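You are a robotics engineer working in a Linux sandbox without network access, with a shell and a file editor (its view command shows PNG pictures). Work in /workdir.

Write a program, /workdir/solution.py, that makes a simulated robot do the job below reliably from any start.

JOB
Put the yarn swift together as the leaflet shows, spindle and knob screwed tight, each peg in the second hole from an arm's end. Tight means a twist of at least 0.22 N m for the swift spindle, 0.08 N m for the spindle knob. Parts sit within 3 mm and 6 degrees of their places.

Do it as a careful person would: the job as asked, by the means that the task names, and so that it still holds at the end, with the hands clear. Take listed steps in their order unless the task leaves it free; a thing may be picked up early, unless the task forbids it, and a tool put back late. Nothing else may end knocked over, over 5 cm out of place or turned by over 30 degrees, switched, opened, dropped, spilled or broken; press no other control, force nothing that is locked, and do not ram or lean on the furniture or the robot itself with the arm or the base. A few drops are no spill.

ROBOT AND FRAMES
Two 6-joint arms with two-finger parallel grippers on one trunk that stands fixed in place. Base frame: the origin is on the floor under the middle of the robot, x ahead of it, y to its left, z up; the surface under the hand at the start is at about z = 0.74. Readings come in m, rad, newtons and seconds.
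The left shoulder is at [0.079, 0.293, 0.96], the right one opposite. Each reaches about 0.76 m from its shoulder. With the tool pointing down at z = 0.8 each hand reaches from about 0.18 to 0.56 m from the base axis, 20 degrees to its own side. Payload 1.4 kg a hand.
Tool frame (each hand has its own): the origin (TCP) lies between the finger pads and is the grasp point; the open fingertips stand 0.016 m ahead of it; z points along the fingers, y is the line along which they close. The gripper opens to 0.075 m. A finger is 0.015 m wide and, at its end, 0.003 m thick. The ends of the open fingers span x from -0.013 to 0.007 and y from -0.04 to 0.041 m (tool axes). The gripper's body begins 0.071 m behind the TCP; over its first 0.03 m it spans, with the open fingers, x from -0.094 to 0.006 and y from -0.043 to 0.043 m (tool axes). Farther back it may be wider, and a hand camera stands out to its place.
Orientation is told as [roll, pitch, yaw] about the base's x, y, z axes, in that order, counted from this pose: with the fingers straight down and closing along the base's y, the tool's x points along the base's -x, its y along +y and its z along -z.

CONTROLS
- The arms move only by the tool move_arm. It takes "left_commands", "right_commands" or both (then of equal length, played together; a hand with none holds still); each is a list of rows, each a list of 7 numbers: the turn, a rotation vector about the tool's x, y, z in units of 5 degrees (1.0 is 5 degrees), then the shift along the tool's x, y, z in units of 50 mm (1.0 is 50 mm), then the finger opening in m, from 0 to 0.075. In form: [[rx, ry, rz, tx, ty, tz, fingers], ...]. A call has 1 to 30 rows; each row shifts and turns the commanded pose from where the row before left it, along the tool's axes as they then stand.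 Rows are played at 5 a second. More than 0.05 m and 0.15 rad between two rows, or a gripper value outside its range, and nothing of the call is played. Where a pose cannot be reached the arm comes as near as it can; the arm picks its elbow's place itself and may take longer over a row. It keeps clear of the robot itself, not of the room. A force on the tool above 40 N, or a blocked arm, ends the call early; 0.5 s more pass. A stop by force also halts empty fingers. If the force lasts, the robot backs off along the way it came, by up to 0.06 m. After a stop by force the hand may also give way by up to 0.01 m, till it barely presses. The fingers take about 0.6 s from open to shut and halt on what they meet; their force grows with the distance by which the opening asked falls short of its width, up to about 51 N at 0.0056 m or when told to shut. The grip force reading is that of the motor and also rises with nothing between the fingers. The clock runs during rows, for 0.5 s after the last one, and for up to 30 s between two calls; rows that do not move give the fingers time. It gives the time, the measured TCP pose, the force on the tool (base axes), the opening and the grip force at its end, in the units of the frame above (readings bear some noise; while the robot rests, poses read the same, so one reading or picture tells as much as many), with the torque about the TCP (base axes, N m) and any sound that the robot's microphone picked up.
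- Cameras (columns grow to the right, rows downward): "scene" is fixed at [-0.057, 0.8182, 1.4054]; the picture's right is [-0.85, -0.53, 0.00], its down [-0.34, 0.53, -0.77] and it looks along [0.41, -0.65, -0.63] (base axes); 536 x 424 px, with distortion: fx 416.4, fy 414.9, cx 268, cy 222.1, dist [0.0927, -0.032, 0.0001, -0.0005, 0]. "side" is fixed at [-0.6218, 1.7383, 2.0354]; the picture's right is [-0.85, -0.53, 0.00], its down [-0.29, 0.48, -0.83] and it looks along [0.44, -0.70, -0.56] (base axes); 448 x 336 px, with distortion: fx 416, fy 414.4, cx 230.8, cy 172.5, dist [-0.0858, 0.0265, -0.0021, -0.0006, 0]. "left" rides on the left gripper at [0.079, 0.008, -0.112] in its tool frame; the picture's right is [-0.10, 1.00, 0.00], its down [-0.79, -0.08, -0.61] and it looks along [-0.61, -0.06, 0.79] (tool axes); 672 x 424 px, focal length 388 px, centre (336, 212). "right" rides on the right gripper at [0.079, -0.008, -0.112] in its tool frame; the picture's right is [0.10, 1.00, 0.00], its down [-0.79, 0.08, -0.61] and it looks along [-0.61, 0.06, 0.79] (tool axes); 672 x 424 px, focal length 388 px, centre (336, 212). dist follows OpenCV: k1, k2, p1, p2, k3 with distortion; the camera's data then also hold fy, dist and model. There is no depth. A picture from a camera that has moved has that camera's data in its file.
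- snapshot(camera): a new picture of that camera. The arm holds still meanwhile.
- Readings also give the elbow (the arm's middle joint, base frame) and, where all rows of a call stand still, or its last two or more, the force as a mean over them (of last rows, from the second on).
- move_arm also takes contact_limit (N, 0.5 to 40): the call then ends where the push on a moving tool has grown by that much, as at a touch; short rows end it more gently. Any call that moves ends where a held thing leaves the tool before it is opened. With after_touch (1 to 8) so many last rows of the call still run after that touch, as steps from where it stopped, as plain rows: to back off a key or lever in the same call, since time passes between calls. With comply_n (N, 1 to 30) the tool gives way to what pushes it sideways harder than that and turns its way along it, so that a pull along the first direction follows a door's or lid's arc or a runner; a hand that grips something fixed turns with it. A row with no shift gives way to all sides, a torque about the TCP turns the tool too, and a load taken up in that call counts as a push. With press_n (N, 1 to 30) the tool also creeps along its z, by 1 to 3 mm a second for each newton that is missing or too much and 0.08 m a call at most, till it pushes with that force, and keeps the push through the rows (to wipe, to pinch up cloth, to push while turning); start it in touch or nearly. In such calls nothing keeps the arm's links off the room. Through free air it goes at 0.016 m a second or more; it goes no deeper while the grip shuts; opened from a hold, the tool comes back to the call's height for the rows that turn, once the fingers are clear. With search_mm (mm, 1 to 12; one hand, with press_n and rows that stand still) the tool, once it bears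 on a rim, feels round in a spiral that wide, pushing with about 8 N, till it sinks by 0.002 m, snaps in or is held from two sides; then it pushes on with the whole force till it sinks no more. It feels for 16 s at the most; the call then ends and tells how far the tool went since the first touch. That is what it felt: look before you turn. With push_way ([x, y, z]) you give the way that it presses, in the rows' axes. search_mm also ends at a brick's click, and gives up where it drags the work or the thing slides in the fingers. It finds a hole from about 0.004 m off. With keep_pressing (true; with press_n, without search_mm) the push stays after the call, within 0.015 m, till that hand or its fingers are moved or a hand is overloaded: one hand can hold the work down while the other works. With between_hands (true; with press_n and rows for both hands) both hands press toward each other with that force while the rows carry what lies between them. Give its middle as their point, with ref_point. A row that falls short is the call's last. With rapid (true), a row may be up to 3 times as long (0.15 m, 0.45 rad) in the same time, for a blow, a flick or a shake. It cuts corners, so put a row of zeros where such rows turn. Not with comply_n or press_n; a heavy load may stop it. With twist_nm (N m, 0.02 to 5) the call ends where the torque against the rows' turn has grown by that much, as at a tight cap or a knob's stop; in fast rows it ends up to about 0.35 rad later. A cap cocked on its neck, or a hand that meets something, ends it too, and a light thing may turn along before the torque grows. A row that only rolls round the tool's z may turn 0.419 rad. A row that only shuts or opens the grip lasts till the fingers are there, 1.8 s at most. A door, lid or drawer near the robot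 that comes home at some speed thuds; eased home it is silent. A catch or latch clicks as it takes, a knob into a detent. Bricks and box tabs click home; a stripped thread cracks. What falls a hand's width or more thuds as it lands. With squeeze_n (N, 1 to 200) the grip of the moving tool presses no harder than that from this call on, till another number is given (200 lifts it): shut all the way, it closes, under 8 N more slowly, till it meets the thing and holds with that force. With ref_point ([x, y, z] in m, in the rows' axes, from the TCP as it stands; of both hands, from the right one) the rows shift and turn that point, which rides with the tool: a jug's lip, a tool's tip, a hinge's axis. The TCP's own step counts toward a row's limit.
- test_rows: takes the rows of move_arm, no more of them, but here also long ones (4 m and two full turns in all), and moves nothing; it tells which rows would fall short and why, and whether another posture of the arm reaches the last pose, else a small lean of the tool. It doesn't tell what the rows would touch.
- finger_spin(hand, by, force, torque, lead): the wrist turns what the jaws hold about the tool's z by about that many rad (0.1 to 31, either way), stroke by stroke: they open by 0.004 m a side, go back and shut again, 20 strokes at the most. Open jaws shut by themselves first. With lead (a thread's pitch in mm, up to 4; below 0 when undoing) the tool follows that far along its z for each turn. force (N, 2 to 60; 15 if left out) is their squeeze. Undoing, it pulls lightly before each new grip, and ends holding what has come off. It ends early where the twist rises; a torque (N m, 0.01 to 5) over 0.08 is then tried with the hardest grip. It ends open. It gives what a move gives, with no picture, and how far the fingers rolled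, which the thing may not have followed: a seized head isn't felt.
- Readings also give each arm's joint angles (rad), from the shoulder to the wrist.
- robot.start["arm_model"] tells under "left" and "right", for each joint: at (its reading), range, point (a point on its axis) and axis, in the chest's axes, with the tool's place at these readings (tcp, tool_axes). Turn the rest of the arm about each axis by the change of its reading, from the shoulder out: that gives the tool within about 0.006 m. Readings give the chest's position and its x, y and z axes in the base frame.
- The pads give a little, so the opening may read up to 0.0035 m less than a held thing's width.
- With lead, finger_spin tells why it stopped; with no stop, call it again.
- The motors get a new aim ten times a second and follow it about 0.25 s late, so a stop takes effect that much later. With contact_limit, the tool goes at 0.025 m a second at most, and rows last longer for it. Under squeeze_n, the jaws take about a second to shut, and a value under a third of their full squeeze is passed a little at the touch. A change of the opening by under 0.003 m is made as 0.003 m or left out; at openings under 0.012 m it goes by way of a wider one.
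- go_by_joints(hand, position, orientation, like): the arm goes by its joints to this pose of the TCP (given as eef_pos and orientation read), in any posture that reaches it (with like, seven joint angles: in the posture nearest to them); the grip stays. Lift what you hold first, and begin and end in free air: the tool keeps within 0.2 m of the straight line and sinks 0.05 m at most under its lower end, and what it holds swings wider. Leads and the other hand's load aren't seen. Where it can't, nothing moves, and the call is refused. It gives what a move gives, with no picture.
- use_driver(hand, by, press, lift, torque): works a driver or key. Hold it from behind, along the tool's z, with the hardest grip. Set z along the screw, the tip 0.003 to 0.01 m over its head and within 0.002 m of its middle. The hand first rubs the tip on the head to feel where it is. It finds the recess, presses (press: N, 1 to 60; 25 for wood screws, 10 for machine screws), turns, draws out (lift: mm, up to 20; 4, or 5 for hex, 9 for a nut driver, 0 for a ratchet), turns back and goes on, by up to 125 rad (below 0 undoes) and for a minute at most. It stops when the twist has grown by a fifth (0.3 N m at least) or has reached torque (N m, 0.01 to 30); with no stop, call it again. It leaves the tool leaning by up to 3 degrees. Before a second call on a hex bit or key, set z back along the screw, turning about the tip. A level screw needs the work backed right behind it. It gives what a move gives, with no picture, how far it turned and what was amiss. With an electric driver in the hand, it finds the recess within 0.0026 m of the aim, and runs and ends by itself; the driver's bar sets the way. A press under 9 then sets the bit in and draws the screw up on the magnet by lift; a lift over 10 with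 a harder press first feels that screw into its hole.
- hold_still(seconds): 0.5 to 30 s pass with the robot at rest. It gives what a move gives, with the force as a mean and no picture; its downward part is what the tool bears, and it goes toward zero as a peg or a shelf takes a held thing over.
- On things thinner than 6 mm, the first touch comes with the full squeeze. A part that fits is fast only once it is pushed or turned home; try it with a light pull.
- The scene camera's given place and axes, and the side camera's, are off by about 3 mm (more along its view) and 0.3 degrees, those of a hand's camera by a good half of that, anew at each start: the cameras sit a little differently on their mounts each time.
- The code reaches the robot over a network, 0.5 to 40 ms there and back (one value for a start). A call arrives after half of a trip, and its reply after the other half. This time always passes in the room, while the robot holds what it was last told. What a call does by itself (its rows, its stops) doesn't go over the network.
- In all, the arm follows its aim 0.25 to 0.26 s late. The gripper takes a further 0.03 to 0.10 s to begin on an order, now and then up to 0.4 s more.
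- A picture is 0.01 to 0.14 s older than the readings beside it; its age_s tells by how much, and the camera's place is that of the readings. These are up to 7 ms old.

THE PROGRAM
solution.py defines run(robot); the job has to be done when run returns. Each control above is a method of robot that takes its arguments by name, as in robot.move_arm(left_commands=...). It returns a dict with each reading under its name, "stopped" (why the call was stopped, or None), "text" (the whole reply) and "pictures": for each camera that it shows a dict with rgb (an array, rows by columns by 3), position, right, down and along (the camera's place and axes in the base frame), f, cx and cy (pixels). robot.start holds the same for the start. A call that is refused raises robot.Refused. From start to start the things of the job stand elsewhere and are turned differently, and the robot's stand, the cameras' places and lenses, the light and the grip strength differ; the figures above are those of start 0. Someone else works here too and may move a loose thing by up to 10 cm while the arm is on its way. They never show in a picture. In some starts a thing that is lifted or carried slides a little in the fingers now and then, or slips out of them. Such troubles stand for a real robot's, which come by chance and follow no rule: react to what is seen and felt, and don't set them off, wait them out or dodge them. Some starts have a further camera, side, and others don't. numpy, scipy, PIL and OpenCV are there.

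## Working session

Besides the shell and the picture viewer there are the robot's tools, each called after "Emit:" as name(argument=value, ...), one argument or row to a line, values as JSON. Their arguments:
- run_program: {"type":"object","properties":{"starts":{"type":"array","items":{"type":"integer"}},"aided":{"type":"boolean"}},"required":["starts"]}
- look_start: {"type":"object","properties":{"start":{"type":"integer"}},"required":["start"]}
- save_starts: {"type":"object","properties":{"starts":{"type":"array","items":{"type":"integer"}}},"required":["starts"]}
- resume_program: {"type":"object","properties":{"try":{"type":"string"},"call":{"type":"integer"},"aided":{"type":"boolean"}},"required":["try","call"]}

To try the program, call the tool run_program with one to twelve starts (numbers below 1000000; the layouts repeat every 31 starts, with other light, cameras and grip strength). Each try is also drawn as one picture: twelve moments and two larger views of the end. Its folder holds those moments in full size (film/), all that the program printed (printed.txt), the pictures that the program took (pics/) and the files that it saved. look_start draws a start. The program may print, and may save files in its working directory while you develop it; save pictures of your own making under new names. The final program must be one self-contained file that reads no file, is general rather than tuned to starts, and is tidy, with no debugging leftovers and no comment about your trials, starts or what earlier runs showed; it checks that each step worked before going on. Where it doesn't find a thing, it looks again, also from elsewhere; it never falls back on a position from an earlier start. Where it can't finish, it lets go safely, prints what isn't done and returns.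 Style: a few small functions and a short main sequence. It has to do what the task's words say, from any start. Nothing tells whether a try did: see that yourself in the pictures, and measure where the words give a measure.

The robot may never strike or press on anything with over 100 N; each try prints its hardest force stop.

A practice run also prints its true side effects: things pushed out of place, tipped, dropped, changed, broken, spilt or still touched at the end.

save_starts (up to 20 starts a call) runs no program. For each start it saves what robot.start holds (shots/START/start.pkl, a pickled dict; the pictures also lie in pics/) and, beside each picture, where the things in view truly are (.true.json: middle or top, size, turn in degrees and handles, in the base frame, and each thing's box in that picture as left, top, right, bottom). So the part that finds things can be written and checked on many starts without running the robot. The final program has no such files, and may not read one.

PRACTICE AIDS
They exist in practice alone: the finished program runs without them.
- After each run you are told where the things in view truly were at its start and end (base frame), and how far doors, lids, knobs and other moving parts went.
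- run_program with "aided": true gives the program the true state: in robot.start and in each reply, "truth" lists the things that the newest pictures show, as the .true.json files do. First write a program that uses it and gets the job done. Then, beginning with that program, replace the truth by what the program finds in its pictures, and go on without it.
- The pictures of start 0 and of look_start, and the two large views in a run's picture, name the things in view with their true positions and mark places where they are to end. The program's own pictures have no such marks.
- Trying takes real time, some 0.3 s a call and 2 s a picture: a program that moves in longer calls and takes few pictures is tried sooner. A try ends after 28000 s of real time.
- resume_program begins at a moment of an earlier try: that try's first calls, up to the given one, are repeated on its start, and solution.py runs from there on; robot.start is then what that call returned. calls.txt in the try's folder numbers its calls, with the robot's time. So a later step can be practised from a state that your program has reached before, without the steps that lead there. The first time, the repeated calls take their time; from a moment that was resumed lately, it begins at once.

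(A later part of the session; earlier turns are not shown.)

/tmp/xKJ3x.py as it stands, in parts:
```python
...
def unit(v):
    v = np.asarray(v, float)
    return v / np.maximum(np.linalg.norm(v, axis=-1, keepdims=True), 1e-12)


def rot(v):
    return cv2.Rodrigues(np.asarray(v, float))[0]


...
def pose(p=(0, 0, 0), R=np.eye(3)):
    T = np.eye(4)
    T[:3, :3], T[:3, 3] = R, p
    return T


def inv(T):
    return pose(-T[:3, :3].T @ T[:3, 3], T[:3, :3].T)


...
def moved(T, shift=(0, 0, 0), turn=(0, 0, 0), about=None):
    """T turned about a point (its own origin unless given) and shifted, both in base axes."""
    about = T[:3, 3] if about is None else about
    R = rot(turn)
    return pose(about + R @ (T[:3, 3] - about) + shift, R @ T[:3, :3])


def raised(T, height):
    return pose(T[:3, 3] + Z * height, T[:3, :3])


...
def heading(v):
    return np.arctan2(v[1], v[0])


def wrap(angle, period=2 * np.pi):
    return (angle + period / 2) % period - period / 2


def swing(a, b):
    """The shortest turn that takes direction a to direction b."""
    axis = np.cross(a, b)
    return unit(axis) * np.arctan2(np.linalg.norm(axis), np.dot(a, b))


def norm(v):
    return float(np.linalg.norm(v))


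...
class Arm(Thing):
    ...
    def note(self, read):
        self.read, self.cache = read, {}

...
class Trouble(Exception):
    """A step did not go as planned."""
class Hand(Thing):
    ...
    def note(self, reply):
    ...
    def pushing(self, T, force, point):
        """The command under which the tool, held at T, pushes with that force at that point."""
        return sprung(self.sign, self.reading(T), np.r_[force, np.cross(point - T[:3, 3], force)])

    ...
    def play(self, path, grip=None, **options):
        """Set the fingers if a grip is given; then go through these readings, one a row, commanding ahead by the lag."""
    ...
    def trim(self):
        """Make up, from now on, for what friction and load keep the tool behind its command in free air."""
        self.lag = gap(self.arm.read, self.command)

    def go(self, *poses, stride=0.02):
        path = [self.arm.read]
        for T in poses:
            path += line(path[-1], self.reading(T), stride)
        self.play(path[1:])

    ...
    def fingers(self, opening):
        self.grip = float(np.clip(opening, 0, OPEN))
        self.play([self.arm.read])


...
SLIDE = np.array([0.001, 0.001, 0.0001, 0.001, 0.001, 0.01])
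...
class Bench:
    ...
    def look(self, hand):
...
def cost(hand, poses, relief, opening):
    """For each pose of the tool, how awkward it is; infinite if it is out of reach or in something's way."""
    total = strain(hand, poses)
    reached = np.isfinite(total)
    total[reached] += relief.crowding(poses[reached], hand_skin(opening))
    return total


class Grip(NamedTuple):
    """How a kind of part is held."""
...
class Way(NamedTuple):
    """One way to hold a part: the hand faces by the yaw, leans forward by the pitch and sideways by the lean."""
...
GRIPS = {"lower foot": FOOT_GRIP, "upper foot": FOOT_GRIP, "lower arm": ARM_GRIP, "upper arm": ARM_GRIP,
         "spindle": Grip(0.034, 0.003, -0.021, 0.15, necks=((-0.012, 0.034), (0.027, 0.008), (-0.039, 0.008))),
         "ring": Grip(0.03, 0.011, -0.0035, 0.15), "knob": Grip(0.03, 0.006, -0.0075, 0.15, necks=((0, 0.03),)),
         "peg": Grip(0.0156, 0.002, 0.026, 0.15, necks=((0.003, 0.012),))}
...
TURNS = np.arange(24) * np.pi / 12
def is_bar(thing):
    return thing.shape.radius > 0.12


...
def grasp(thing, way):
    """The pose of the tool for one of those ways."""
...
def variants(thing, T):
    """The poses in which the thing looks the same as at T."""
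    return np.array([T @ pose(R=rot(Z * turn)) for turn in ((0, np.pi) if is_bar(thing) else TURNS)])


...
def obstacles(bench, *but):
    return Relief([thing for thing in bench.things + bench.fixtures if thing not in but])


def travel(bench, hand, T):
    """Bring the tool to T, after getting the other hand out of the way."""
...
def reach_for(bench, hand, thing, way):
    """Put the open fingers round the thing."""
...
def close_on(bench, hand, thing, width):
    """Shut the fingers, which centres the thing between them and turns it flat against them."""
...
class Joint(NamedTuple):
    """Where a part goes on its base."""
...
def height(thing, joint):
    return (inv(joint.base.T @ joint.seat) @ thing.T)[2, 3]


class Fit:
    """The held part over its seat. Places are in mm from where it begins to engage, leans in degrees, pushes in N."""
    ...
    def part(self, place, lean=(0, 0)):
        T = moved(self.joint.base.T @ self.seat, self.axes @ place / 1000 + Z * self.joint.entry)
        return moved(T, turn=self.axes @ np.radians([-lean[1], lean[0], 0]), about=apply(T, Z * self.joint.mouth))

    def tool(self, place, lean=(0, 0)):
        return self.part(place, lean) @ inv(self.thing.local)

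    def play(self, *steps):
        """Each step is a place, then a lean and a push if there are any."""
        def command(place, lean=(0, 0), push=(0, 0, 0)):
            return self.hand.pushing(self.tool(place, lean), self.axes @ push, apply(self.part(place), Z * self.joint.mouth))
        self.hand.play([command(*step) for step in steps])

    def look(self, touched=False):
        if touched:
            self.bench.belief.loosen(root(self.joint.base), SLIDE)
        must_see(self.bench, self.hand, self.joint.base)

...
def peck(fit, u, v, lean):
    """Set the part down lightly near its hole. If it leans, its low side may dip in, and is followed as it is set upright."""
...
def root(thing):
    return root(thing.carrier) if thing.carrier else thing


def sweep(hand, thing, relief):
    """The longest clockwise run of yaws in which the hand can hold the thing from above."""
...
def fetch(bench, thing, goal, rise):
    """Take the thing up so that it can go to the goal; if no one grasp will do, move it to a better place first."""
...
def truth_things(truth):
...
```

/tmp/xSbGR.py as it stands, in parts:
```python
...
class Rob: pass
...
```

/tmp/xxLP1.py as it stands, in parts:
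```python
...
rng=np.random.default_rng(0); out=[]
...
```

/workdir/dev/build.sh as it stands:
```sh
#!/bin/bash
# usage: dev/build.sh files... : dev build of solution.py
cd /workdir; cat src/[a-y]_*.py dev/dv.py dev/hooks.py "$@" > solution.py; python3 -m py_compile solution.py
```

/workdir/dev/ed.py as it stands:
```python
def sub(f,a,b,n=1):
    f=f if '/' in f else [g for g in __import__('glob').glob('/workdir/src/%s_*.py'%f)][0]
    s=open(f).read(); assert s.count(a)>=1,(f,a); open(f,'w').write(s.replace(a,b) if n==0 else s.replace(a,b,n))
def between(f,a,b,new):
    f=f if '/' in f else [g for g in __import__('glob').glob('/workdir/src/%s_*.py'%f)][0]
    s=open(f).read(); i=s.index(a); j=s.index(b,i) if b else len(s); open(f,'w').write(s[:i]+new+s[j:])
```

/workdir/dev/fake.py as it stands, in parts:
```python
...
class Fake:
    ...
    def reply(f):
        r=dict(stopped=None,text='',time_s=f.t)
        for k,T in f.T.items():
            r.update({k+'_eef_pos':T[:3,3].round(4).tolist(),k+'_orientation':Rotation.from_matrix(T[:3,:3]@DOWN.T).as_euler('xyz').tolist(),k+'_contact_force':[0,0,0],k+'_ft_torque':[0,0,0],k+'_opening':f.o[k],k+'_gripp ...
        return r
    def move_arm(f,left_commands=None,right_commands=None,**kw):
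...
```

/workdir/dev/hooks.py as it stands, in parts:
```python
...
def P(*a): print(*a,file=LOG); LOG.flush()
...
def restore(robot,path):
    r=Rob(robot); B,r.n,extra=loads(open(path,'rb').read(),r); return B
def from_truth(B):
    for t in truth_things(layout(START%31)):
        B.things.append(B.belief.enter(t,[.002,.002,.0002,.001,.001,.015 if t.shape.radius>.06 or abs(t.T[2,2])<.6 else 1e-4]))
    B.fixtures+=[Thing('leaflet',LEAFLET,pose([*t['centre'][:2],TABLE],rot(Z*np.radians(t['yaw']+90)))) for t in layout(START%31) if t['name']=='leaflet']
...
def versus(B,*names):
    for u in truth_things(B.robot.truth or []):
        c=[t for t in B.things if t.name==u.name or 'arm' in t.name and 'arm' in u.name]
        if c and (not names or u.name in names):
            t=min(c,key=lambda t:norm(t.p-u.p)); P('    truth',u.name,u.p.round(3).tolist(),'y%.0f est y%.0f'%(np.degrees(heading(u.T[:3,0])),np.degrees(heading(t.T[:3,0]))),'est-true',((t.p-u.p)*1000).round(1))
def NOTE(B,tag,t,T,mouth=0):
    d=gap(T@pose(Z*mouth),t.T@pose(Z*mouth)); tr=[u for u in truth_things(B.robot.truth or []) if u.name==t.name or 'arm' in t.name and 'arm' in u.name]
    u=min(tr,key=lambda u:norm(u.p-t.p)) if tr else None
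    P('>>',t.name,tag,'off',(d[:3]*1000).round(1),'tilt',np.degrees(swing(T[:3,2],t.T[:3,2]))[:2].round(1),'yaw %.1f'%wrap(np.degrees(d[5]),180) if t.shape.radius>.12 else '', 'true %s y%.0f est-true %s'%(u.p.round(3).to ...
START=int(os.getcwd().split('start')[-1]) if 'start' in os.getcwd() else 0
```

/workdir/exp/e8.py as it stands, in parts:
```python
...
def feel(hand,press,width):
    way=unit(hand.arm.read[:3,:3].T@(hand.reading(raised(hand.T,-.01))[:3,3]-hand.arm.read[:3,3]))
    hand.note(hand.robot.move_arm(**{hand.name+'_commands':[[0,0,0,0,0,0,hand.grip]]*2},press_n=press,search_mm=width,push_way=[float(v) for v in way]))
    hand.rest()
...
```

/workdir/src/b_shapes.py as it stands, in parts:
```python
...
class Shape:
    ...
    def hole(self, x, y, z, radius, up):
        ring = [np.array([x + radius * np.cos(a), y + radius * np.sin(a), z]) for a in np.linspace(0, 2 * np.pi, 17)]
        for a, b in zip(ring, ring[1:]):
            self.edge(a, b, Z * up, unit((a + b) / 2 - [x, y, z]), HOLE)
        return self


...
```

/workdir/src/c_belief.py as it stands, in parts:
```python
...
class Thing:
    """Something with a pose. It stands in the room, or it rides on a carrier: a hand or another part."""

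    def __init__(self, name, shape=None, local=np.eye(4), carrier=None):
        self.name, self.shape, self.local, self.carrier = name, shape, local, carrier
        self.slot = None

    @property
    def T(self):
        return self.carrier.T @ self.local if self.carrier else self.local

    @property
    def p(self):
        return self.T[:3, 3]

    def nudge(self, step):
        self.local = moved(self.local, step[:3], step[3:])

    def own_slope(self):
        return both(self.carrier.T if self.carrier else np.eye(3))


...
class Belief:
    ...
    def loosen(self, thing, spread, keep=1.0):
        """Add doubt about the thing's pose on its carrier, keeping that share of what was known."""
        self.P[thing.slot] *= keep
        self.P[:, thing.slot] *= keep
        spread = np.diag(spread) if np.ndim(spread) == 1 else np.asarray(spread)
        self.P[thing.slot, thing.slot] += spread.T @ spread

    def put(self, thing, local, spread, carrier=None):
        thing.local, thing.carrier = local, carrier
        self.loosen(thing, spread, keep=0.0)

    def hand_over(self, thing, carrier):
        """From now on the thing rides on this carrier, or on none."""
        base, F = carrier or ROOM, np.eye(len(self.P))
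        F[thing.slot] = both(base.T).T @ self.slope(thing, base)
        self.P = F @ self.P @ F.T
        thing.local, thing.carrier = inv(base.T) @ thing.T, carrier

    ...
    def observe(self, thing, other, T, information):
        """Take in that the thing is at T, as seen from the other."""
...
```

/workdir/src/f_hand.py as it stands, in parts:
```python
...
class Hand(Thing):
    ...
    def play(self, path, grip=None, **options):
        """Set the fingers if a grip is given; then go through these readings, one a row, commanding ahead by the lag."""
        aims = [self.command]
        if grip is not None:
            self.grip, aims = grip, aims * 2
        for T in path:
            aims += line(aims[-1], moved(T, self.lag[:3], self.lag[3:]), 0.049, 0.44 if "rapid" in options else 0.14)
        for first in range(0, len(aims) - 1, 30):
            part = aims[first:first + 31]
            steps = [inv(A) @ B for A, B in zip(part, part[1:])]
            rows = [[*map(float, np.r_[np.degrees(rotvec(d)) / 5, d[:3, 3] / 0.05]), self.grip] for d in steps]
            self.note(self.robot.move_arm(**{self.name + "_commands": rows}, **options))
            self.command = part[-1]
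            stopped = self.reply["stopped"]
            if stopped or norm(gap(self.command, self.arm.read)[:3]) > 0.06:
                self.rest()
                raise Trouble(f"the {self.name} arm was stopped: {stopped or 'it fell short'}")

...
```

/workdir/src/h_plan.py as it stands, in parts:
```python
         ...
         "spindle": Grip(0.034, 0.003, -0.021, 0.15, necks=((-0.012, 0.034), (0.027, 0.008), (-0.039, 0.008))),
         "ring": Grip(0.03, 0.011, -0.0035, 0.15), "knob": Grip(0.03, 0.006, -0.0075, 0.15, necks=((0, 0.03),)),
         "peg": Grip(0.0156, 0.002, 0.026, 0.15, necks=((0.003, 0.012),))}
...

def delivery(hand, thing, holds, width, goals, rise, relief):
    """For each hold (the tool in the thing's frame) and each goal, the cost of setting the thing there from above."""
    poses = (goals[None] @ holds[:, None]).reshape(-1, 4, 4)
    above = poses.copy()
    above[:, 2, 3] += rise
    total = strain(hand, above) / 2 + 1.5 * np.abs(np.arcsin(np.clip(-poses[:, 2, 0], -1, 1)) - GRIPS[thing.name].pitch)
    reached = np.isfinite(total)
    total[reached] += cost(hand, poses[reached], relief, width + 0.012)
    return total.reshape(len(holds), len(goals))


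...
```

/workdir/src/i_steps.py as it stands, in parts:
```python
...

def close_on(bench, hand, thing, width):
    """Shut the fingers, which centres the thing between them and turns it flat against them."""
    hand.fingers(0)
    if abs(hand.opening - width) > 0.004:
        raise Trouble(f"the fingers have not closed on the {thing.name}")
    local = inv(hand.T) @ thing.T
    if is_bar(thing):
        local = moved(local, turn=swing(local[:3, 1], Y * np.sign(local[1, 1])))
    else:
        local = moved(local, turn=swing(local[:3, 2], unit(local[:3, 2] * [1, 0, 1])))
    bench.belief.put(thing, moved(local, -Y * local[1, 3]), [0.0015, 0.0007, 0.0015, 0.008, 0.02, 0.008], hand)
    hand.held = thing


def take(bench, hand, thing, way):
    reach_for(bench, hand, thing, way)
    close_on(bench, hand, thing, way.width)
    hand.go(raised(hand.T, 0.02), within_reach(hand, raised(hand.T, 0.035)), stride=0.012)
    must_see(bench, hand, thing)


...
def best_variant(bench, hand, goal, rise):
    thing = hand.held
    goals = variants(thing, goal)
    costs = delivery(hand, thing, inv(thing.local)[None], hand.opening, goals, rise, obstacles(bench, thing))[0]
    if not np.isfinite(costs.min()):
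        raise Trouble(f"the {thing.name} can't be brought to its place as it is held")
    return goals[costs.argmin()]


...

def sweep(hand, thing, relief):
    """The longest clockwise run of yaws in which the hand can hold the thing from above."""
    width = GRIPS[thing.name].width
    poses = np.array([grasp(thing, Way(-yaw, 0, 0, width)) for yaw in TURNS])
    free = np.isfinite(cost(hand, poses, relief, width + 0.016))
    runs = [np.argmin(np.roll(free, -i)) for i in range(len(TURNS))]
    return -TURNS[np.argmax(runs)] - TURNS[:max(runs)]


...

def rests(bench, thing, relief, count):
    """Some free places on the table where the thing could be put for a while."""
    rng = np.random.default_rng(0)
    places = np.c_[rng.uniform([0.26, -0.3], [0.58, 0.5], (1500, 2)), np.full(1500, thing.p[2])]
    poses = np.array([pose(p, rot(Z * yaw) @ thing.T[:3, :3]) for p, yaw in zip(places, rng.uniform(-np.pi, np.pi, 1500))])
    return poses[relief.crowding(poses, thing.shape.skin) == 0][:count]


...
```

```bash
cd /workdir; PYTHONPATH=dev python3 - <<'E'
from ed import *
between('i','def close_on','def take','''def close_on(bench, hand, thing, width):
    """Shut the fingers, which centres the thing between them and turns it flat against them."""
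    hand.fingers(0)
    if abs(hand.opening - width) > 0.004:
        raise Trouble(f"the fingers have not closed on the {thing.name}")
    bench.belief.hand_over(thing, hand)
    local = thing.local
    if is_bar(thing):
        local = moved(local, turn=swing(local[:3, 1], Y * np.sign(local[1, 1])))
    else:
        local = moved(local, turn=swing(local[:3, 2], unit(local[:3, 2] * [1, 0, 1])))
    ahead = np.r_[unit(np.cross(hand.T[:3, 1], Z)) @ hand.T[:3, :3], 0, 0, 0]
    spread = np.vstack([np.diag([0.0007, 0.0007, 0.0007, 0.008, 0.02, 0.008]), 0.0015 * ahead])
    bench.belief.put(thing, moved(local, -Y * local[1, 3]), spread, hand)
    hand.held = thing


''')
sub('i','''    bench.belief.hand_over(thing, hand)
    local = thing.local
''','''    local = inv(hand.T) @ thing.T
''')
sub('i','''    @property
    def place(self):''','''    def feel(self):
        """Touch down beside the hole. The height found there also corrects the range, which the camera judges poorly."""
        self.play([(0, 6, 4)], [(0, 6, 1)], [(0, 6, -2)], [(0, 6, -2), (0, 0), (0, 0, -2)])
        thing, error = self.thing, self.place[2] / 1000
        P('>> feel', self.place.round(1))
        if abs(error) < 0.006:
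            self.bench.belief.loosen(thing, [np.r_[unit(thing.local[:3, 3] - self.hand.camera.local[:3, 3]) * error, 0, 0, 0]])
            self.bench.belief.observe(thing, self.joint.base, raised(thing.T, -error), np.diag([0, 0, 0.0003 ** -2, 0, 0, 0]))

    @property
    def place(self):''')
sub('f','''self.note(self.robot.move_arm(**{self.name + "_commands": rows}, **options))''','''self.note(self.robot.move_arm(**{self.name + "_commands": rows}, **options))''')
E
cat > exp/e11.py <<'E'
def spin_at(hand,T0,axis,turned,press):
    T=moved(T0,turn=-Z*turned,about=axis); return hand.pushing(T,-Z*press,axis)
def tq(hand): return hand.reply[hand.name+'_ft_torque'][2]
def run(robot):
    B=restore(robot,'/workdir/runs/018_start18/cp_spindle_in.pkl'); L,R=B.hands
    lf,sp=part(B,'lower foot'),part(B,'spindle'); j=Joint(lf,pose(Z*.037),0.02,-0.045,True,0.008)
    relief,width=obstacles(B,sp),GRIPS['spindle'].width
    hand,yaws=max([(h,sweep(h,sp,relief)) for h in B.hands],key=lambda plan:len(plan[1])-10*norm(plan[0].p-sp.p))
    reach_for(B,hand,sp,Way(yaws[0],0,0,width)); A=yaws[0]-yaws[-1]; P('A',A)
    def at(t,press): return spin_at(hand,raised(grasp(sp,Way(yaws[0],0,0,width)),.001),sp.p,t,press)
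    def back(a):
        hand.play([at(a,0)])
        hand.play([at(t,0) for t in np.linspace(a,0,int(abs(a)/.4)+2)[1:]],grip=width+.012,rapid=True)
    def stroke(a,sq,press,step=.39):
        hand.lag=np.zeros(6)
        hand.play([at(t,press) for t in np.linspace(0,a,int(np.ceil(a/step))+1)],grip=0.0,rapid=True,squeeze_n=sq)
        P('>> stroke sq',sq,'press',press,'M',tq(hand),'F',hand.force,'g',hand.opening,hand.reply[hand.name+'_gripper_force'])
        B.belief.loosen(lf,SLIDE*[1,1,1,1,1,3]); sp.local=raised(sp.local,-np.clip(height(sp,j),0,.00125*a/2/np.pi)); B.belief.loosen(sp,[.0002,.0002,.0003,.003,.003,0])
        back(a); B.look(hand); NOTE(B,'turned',sp,lf.T@j.seat); versus(B,'lower foot')
    for k in range(12): stroke(A,8,3 if k<2 else 2)
    for sq in (4,6,12,16): stroke(1.0,sq,2)
    hand.play([at(0,6)],grip=0.0,squeeze_n=200)
    for k in range(1,8):
        hand.play([at(.03*k,6)]); P('>> inc',k,tq(hand),heading(-hand.T[:3,0]))
        if tq(hand)>.5: break
    hand.play([at(.03*k-.05,0)]); B.look(hand); versus(B,'lower foot','spindle')
    t0=.03*k-.05
    for k in range(1,14):
        hand.play([at(t0-.015*k,6)]); P('>> dec',k,tq(hand),heading(-hand.T[:3,0]))
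    B.look(hand); versus(B,'lower foot','spindle')
E
dev/build.sh exp/e11.py
```

```text
(no output)
```

Emit:
resume_program(
  try="018_start18",
  call=63,
  aided=true,
)

```text
start 18: the program ran to its end; ended at 233 s after 94 calls; force stops 0; side effects: swift spindle is still touched; picture: runs/019_start18/film.png
truly, at the start (base frame, m): lower swift foot middle [0.357, 0.18, 0.752], turned -2.0 degrees; upper swift foot middle [0.417, 0.399, 0.752], turned -57.0 degrees; bearing ring middle [0.495, -0.162, 0.745], turned 56.0 degrees; swift arm middle [0.234, 0.445, 0.748], turned -102.0 degrees; swift arm middle [0.272, -0.103, 0.748], turned -81.0 degrees; yarn peg middle [0.364, -0.151, 0.805], turned -92.0 degrees; yarn peg middle [0.42, -0.153, 0.805], turned -92.0 degrees; yarn peg middle [0.362, -0.206, 0.805], turned -92.0 degrees; yarn peg middle [0.418, -0.208, 0.805], turned -92.0 degrees; swift spindle middle [0.485, -0.032, 0.757], turned 153.0 degrees; spindle knob middle [0.474, 0.078, 0.751], turned -2.0 degrees; peg block middle [0.393, -0.137, 0.755], turned -92.0 degrees; leaflet middle [0.719, 0.106, 0.873], turned -86.0 degrees
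truly, at the end (base frame, m): lower swift foot middle [0.407, 0.18, 0.752], turned -130.0 degrees; upper swift foot middle [0.407, 0.18, 0.752], turned 141.0 degrees; bearing ring middle [0.495, -0.162, 0.745], turned 56.0 degrees; swift arm middle [0.234, 0.445, 0.748], turned -102.0 degrees; swift arm middle [0.272, -0.103, 0.748], turned -81.0 degrees; yarn peg middle [0.364, -0.151, 0.805], turned -92.0 degrees; yarn peg middle [0.42, -0.153, 0.805], turned -92.0 degrees; yarn peg middle [0.362, -0.206, 0.805], turned -92.0 degrees; yarn peg middle [0.418, -0.208, 0.805], turned -92.0 degrees; swift spindle middle [0.407, 0.18, 0.789], turned 108.0 degrees; spindle knob middle [0.338, 0.004, 0.752], turned 71.0 degrees; peg block middle [0.393, -0.137, 0.755], turned -92.0 degrees; leaflet middle [0.719, 0.106, 0.873], turned -86.0 degrees; red t-shirt middle [0.395, -0.67, 0.742], its own corners (two of the hem, then the upper outer ends) [[0.177, -0.537, 0.742], [0.204, -0.837, 0.743], [0.516, -0.89, 0.743], [0.475, -0.431, 0.743]], the middle of its top edge [0.574, -0.654, 0.742], 100% lying open
```

```bash
cd /workdir; d=$(ls -dt runs/*/ | head -1); echo $d; grep -E ">>|truth|^A" $d/log.txt | sed 's/tilt.*true \[/[/; s/est-true.*//' | cut -c1-130
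```

```text
runs/019_start18/
A 3.9269908169872405
>> stroke sq 8 press 3 M 0.04 F [ 0.3 -0.5  2.8] g 0.0346 7.8
>> spindle turned off [-0.   0.   7.8] [ 0.4 -0.5  0.5]
    truth lower foot [0.398, 0.142, 0.752] y-1 est y-0 
>> stroke sq 8 press 3 M 0.02 F [0.8 0.  2.1] g 0.0335 11.5
>> spindle turned off [-0.1 -0.   7. ] [ 0.4 -0.3  0.7]
    truth lower foot [0.398, 0.142, 0.752] y-1 est y-0 
>> stroke sq 8 press 2 M 0.05 F [ 0.9 -0.4  1.9] g 0.0343 10.4
>> spindle turned off [ 0.  -0.   6.2] [-0.2 -0.6  0.9]
    truth lower foot [0.398, 0.142, 0.752] y-2 est y-1 
>> stroke sq 8 press 2 M 0.05 F [ 1.1 -0.7  2.5] g 0.0338 6.2
>> spindle turned off [-0.1 -0.   5.4] [-0.2 -0.7  1.2]
    truth lower foot [0.398, 0.142, 0.752] y-1 est y-1 
>> stroke sq 8 press 2 M 0.06 F [-0.7  0.4  0.8] g 0.0343 8.4
>> spindle turned off [-0.1 -0.1  4.6] [ 0.5 -1.1  0.4]
    truth lower foot [0.397, 0.142, 0.752] y-1 est y-1 
>> stroke sq 8 press 2 M 0.03 F [ 1.5 -0.4  2.7] g 0.0341 5.7
>> spindle turned off [-0.1 -0.1  3.9] [ 0.4 -1.1  0.7]
    truth lower foot [0.397, 0.142, 0.752] y-1 est y-1 
>> stroke sq 8 press 2 M 0.06 F [ 0.7 -0.2 -0.5] g 0.0342 6.4
>> spindle turned off [-0.2 -0.1  3.1] [-0.5 -0.8  0.9]
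    truth lower foot [0.398, 0.142, 0.752] y-2 est y-2 
>> stroke sq 8 press 2 M 0.06 F [ 2.2 -0.6  1.7] g 0.0344 7.0
>> spindle turned off [-0.2 -0.   2.4] [ 0.4 -0.8  1.2]
    truth lower foot [0.397, 0.142, 0.752] y-2 est y-1 
>> stroke sq 8 press 2 M 0.09 F [0.2 0.  0.7] g 0.0336 10.2
>> spindle turned off [-0.2 -0.1  1.6] [ 0.4 -0.9  0.4]
    truth lower foot [0.397, 0.142, 0.752] y-2 est y-1 
>> stroke sq 8 press 2 M 0.07 F [ 0.8 -0.7  1.1] g 0.0344 6.5
>> spindle turned off [-0.2 -0.   0.9] [-0.3 -0.7  0.8]
    truth lower foot [0.396, 0.142, 0.752] y-4 est y-4 
>> stroke sq 8 press 2 M 0.19 F [ 0.4 -0.2  0.4] g 0.0346 9.6
>> spindle turned off [-0.3  0.2  0.5] [-0.3 -0.4  0.6]
    truth lower foot [0.393, 0.144, 0.752] y-13 est y-13 
>> stroke sq 8 press 2 M 0.16 F [1.3 0.  0.2] g 0.0346 8.2
>> spindle turned off [-0.4  0.  -0. ] [0.9 1.3 0.1]
    truth lower foot [0.39, 0.141, 0.752] y-75 est y-13 
>> stroke sq 4 press 2 M 0.14 F [-0.5  0.6 -0.4] g 0.0337 7.4
>> spindle turned off [-0.2  0.2  0.4] [ 0.1 -2.1  0.6]
    truth lower foot [0.39, 0.145, 0.752] y-91 est y-1 
>> stroke sq 6 press 2 M 0.09 F [-0.5  0.3  0.8] g 0.034 4.7
>> spindle turned off [-0.2  0.3  0.5] [-0.1 -1.2  0.7]
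    truth lower foot [0.391, 0.147, 0.752] y-92 est y-2 
>> stroke sq 12 press 2 M 0.12 F [-1.7  0.1 -0.4] g 0.0343 8.2
>> spindle turned off [-0.1  0.3  0.3] [ 0.1 -1.2  0.7]
    truth lower foot [0.394, 0.155, 0.752] y-105 est y-14 
>> stroke sq 16 press 2 M 0.11 F [-0.4  1.2  2.6] g 0.0336 11.5
>> spindle turned off [5.9 8.8 0.5] [-0.5 -0.9  1. ]
    truth lower foot [0.401, 0.164, 0.752] y-123 est y-14 
>> inc 1 0.08 1.5352416175711636
>> inc 2 0.18 1.5192916494557522
>> inc 3 0.17 1.5024146081539989
>> inc 4 0.31 1.4953641553023815
>> inc 5 0.4 1.465422829216041
>> inc 6 0.35 1.4435810916465366
>> inc 7 0.36 1.4016286912769627
    truth lower foot [0.406, 0.178, 0.752] y-131 est y-14 
    truth spindle [0.406, 0.178, 0.789] y102 est y47 
>> dec 1 0.01 1.423139003843905
>> dec 2 -0.09 1.4267337148295414
>> dec 3 -0.16 1.429676755887375
>> dec 4 -0.17 1.4434820892209488
>> dec 5 -0.2 1.4521362130371218
>> dec 6 -0.32 1.4589134844651255
>> dec 7 -0.35 1.46769009225204
>> dec 8 -0.34 1.4775427075151393
>> dec 9 -0.34 1.4940696437970924
>> dec 10 -0.39 1.5157001564954233
>> dec 11 -0.33 1.5304553652179576
>> dec 12 -0.27 1.5532351600480097
>> dec 13 -0.22 1.5688340492124861
    truth lower foot [0.407, 0.18, 0.752] y-130 est y-14 
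    truth spindle [0.407, 0.18, 0.789] y108 est y47 
```

```bash
cd /workdir; cat exp/e8.py | head -30; cat exp/reput.py
```

```text
exec(open('/workdir/exp/reput.py').read())
def feel(hand,press,width):
    way=unit(hand.arm.read[:3,:3].T@(hand.reading(raised(hand.T,-.01))[:3,3]-hand.arm.read[:3,3]))
    hand.note(hand.robot.move_arm(**{hand.name+'_commands':[[0,0,0,0,0,0,hand.grip]]*2},press_n=press,search_mm=width,push_way=[float(v) for v in way]))
    hand.rest()
def bed(B,hand,joint):
    thing,base=hand.held,joint.base
    seat=inv(base.T)@best_variant(B,hand,base.T@joint.seat,joint.entry+0.02)
    side=(base.T@seat@inv(thing.local))[:3,1]; fwd=np.cross(side,Z)
    def at(u,v,h): return moved(base.T@seat,(side*u+fwd*v)/1000+Z*(joint.entry+h/1000))@inv(thing.local)
    travel(B,hand,at(-25*(not joint.male),0,18))
    for u,v,press in ((0,0,5),(1.5,0,3),(0,-1.5,8),(-2,2,5)):
        B.look(hand); hand.trim(); hand.go(at(u,v,5)); B.look(hand); hand.settle(at(u,v,2),0.001,tries=2)
        NOTE(B,'hover',thing,at(0,0,0)@thing.local,joint.mouth)
        feel(hand,press,4); B.belief.loosen(root(base),SLIDE/2); B.look(hand)
        NOTE(B,'felt',thing,at(0,0,0)@thing.local,joint.mouth)
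        hand.go(raised(hand.T,joint.entry-height(thing,joint)+.012),stride=.01)
        if not joint.male: hand.go(at(-25,0,18))
def run(robot):
    B=Bench(Rob(robot)); from_truth(B); L,R=B.hands
    B.look(L); B.look(R)
    sp,ring,la,ua=[part(B,n) for n in ('spindle','ring','lower arm','upper arm')]
    if START%31 in (0,8,15,17):
        j=Joint(sp,pose(Z*.0117),0.0383,-0.005); t=ring
    else:
        c=[]
        for t in [t for t in B.things if t.name=='peg']:
            rel=obstacles(B,t); op=pickups(B.hands,t,rel)
            for a in (la,ua):
                for x in (-.14,.14):
_look2=Bench.look
def look2(B,hand):
    seen=_look2(B,hand); again=False
    for t in seen:
        if seen[t] is False and t is not hand.held:
            c=[u for u in truth_things(B.robot.truth or []) if u.name==t.name or 'arm' in t.name and 'arm' in u.name]
            if not c: continue
            u=min(c,key=lambda u:norm(u.p-t.p)); T=u.T
            if is_bar(t): T=min(variants(t,T),key=lambda T:norm(gap(T,t.T)))
            if (norm(u.p-t.p)>.006 or is_bar(t) and norm(gap(T,t.T)[3:])>.04) and (t.carrier is None or 'arm' in t.name):
                P('TRUTH re-put',t.name,fmt(gap(t.T,T))); B.belief.put(t,inv(t.carrier.T)@T if t.carrier else T,[.002,.002,.0003,.002,.002,.015],t.carrier); again=True
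    return _look2(B,hand) if again else seen
Bench.look=look2
```

```bash
cd /workdir; PYTHONPATH=dev python3 - <<'E'
from ed import *
between('i','def sweep','def rests','''class Screwing:
    """A hand that turns a part clockwise on its thread. Angles count from where a stroke begins."""

    def __init__(self, bench, hand, thing, joint, hold):
        self.bench, self.hand, self.thing, self.joint, self.width = bench, hand, thing, joint, GRIPS[thing.name].width
        runs = clockwise_runs(cost(hand, variants(thing, thing.T) @ hold, obstacles(bench, thing), self.width + 0.016))
        self.hold, self.span = pose(R=rot(Z * TURNS[runs.argmax()])) @ hold, TURNS[max(runs.max() - 1, 0)]

    @property
    def angle(self):
        return wrap(heading((self.thing.T @ self.hold)[:3, 1]) - heading(self.hand.T[:3, 1]) - 2) + 2

    def path(self, end, press):
        poses = [self.thing.T @ pose(R=rot(-Z * angle)) @ self.hold
                 for angle in np.linspace(self.angle, end, int(abs(end - self.angle) / 0.39) + 2)]
        return [self.hand.pushing(T, -Z * press, self.thing.p) for T in poses]

    def turn(self, end, press):
        """Turn on to that angle while pressing down. Gives the twist that is left at the end."""
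        hand, thing, start = self.hand, self.thing, self.angle
        hand.lag = np.zeros(6)
        hand.play(self.path(end, press)[not hand.grip:], grip=0.0 if hand.grip else None, rapid=True)
        if abs(hand.opening - self.width) > 0.004:
            raise Trouble(f"the fingers have lost the {thing.name}")
        thing.local = raised(thing.local, -np.clip(LEAD * (self.angle - start), 0, max(height(thing, self.joint), 0)))
        return hand.reply[hand.name + "_ft_torque"][2]

    def back(self):
        """Let go, turn back to where the strokes begin, and look."""
        self.hand.play(self.path(self.angle, 0)[1:])
        self.hand.play(self.path(0, 0)[1:], grip=self.width + 0.014, rapid=True)
        self.bench.belief.loosen(root(self.thing), SLIDE * [1, 1, 1, 1, 1, 3])
        self.bench.belief.loosen(self.thing, [0.0001, 0.0001, 0.0002, 0.002, 0.002, 0])
        self.bench.look(self.hand)
        NOTE(self.bench, 'turned', self.thing, self.joint.base.T @ self.joint.seat)
        versus(self.bench, 'lower foot', 'lower arm', 'spindle')

    def tighten(self, torque):
        """Long strokes bring the part near its seat. Then it is felt for; pressing keeps the feet from turning along."""
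        resisted, aim = 0, self.angle
        for _ in range(200):
            if aim > self.span - 0.01 + 0.2 * (resisted > 0):
                self.back()
                aim = 0
            step = 0.04 if resisted else np.clip((height(self.thing, self.joint) - 0.0019) / LEAD, 0.14, max(self.span - aim, 0.14))
            aim += step
            twist = self.turn(aim, min(4 + 4 * resisted, 14) if self.joint.male else 3)
            P('>> twist', round(aim, 2), round(self.angle, 2), twist, '%.1f' % (height(self.thing, self.joint) * 1000), self.hand.force, self.hand.arm.read[2, 3])
            if resisted and twist > torque * (1 if resisted < 6 else 0.75):
                return True
            resisted = (resisted + 1) * (twist > 0.12)
        return False


''')
sub('i','class Screwing','LEAD = 0.00125 / (2 * np.pi)\n\n\nclass Screwing')
sub('h','def delivery','''def clockwise_runs(costs):
    """For each of the turns, how many that are not ruled out follow each other clockwise from it."""
    return np.array([np.argmin(np.r_[np.roll(np.isfinite(costs[::-1]), i + 1), False]) for i in range(len(costs))])


def delivery''')
sub('i','''    return goals[costs.argmin()]
''','''    return goals[np.argmin(costs - clockwise_runs(costs) * (thing.name == "knob"))]
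''')
sub('h','''"knob": Grip(0.03, 0.006, -0.0075, 0.15,''','''"knob": Grip(0.03, 0.006, -0.0075, 0.0,''')
E
cat > exp/e12.py <<'E'
exec(open('/workdir/exp/reput.py').read())
def run(robot):
    B=Bench(Rob(robot)); from_truth(B); L,R=B.hands
    B.look(L); B.look(R)
    sp,kn=[part(B,n) for n in ('spindle','knob')]
    j=Joint(sp,pose(Z*.0442),0.0123,-0.0115,False,0.009)
    for k in range(2):
        try: hand=fetch(B,kn,j.base.T@raised(j.seat,j.rest),j.entry+.02); break
        except Trouble as e: P('TROUBLE',e)
    fit=Fit(B,hand,j); rng=np.random.default_rng(START)
    travel(B,hand,fit.tool((0,-25,16))); fit.look(); hand.trim(); hand.go(fit.tool((0,0,10)),fit.tool((0,0,5))); fit.look(); hand.trim()
    fit.feel(); P('>> after',fit.place.round(1))
    def true():
        t={u.name:u for u in truth_things(B.robot.truth)}
        if 'knob' in t and 'spindle' in t: P('>>   TRUE',((t['knob'].p-t['spindle'].p-Z*.0565)@fit.axes*1000).round(1),'est',fit.place.round(1),'yaws',[x['yaw'] for x in B.robot.truth if 'spindle' in x['name']])
    B.look(hand); true()
    for k in range(10):
        u,v=rng.normal(0,1,2)*[1,.6]*min(k/3,1)
        peck(fit,u,v,0); z=fit.place[2]; B.look(hand); true()
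        if z<-1.7: break
    else: return
    fit.play([(0,0,z),(0,0),(0,0,-1)],[(0,0,z),(1,0),(0,0,-3)],[(0,0,z),(-1,0),(0,0,-4)],[(0,0,z),(0,0),(0,0,-4)]); B.look(hand); true()
    hold=inv(kn.local); hand.held=None; B.belief.hand_over(kn,sp)
    B.belief.put(kn,pose(Z*kn.local[2,3],rot(Z*heading(kn.local[:3,0]))),[.0002,.0002,.0005,.003,.003,0],sp)
    S=Screwing(B,hand,kn,j,hold); P('span',S.span,'angle',S.angle)
    for k in range(5):
        tw=S.turn(S.span,3); P('>> twist',tw,hand.force,hand.arm.read[2,3])
        if k==0:
            B.look(hand); true()
            if START//31%2: hand.play(S.path(S.angle,-.8)[1:]); B.look(hand); P('>> pulled',hand.force,hand.arm.read[2,3]); true()
        S.back(); true()
E
dev/build.sh exp/e12.py; cat dev/fakes.sh; PAT='>>|Error|Trace|PLAN' dev/fakes.sh 0 2>&1 | tail -12 | cut -c1-150
```

```text
#!/bin/bash
cd /workdir; printf '%s\n' "$@" | OMP_NUM_THREADS=1 OPENBLAS_NUM_THREADS=1 xargs -P2 -I{} sh -c 'python3 dev/fake.py {} > /tmp/fake{}.out 2>&1'
for s in "$@"; do tail -4 /tmp/fake$s.out; grep "${PAT:-PLAN\|TROUB\|site\|UNRE}" /tmp/fake_start$s/log.txt; done
  File "<string>", line 1451, in run
  File "<string>", line 1449, in true
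  File "<string>", line 1332, in truth_things
TypeError: 'NoneType' object is not iterable
```

```bash
cd /workdir; sed -i 's/truth_things(B.robot.truth)}/truth_things(B.robot.truth or [])}/' exp/e12.py; dev/build.sh exp/e12.py; PAT='>>|Error|Trace|PLAN|span' ; export PAT="$(echo $PAT | sed 's/|/\\|/g')"; dev/fakes.sh 0 2>&1 | tail -22 | cut -c1-150
```

```text
0 robot 48 s, cpu 2 s
PLAN knob 1.3 left [6.02 0.45 0.   0.03 0.  ]
>> feel [-1.1  9.1 -8.9]
>> after [-1.1  9.1 -8.9]
>> peck knob 0 [ 0. -0.] [-1.9  3.8 -9.8]
span 3.4033920413889427 angle 0.2623426880098556
>> twist 0 [0 0 0] 0.827
>> knob turned off [  0.    0.  -11.6] tilt [0. 0.]  
>> twist 0 [0 0 0] 0.827
>> knob turned off [  0.    0.  -11.6] tilt [0. 0.]  
>> twist 0 [0 0 0] 0.827
>> knob turned off [  0.    0.  -11.6] tilt [0. 0.]  
>> twist 0 [0 0 0] 0.827
>> knob turned off [  0.    0.  -11.6] tilt [0. 0.]  
>> twist 0 [0 0 0] 0.827
>> knob turned off [  0.    0.  -11.6] tilt [0. 0.]  
```

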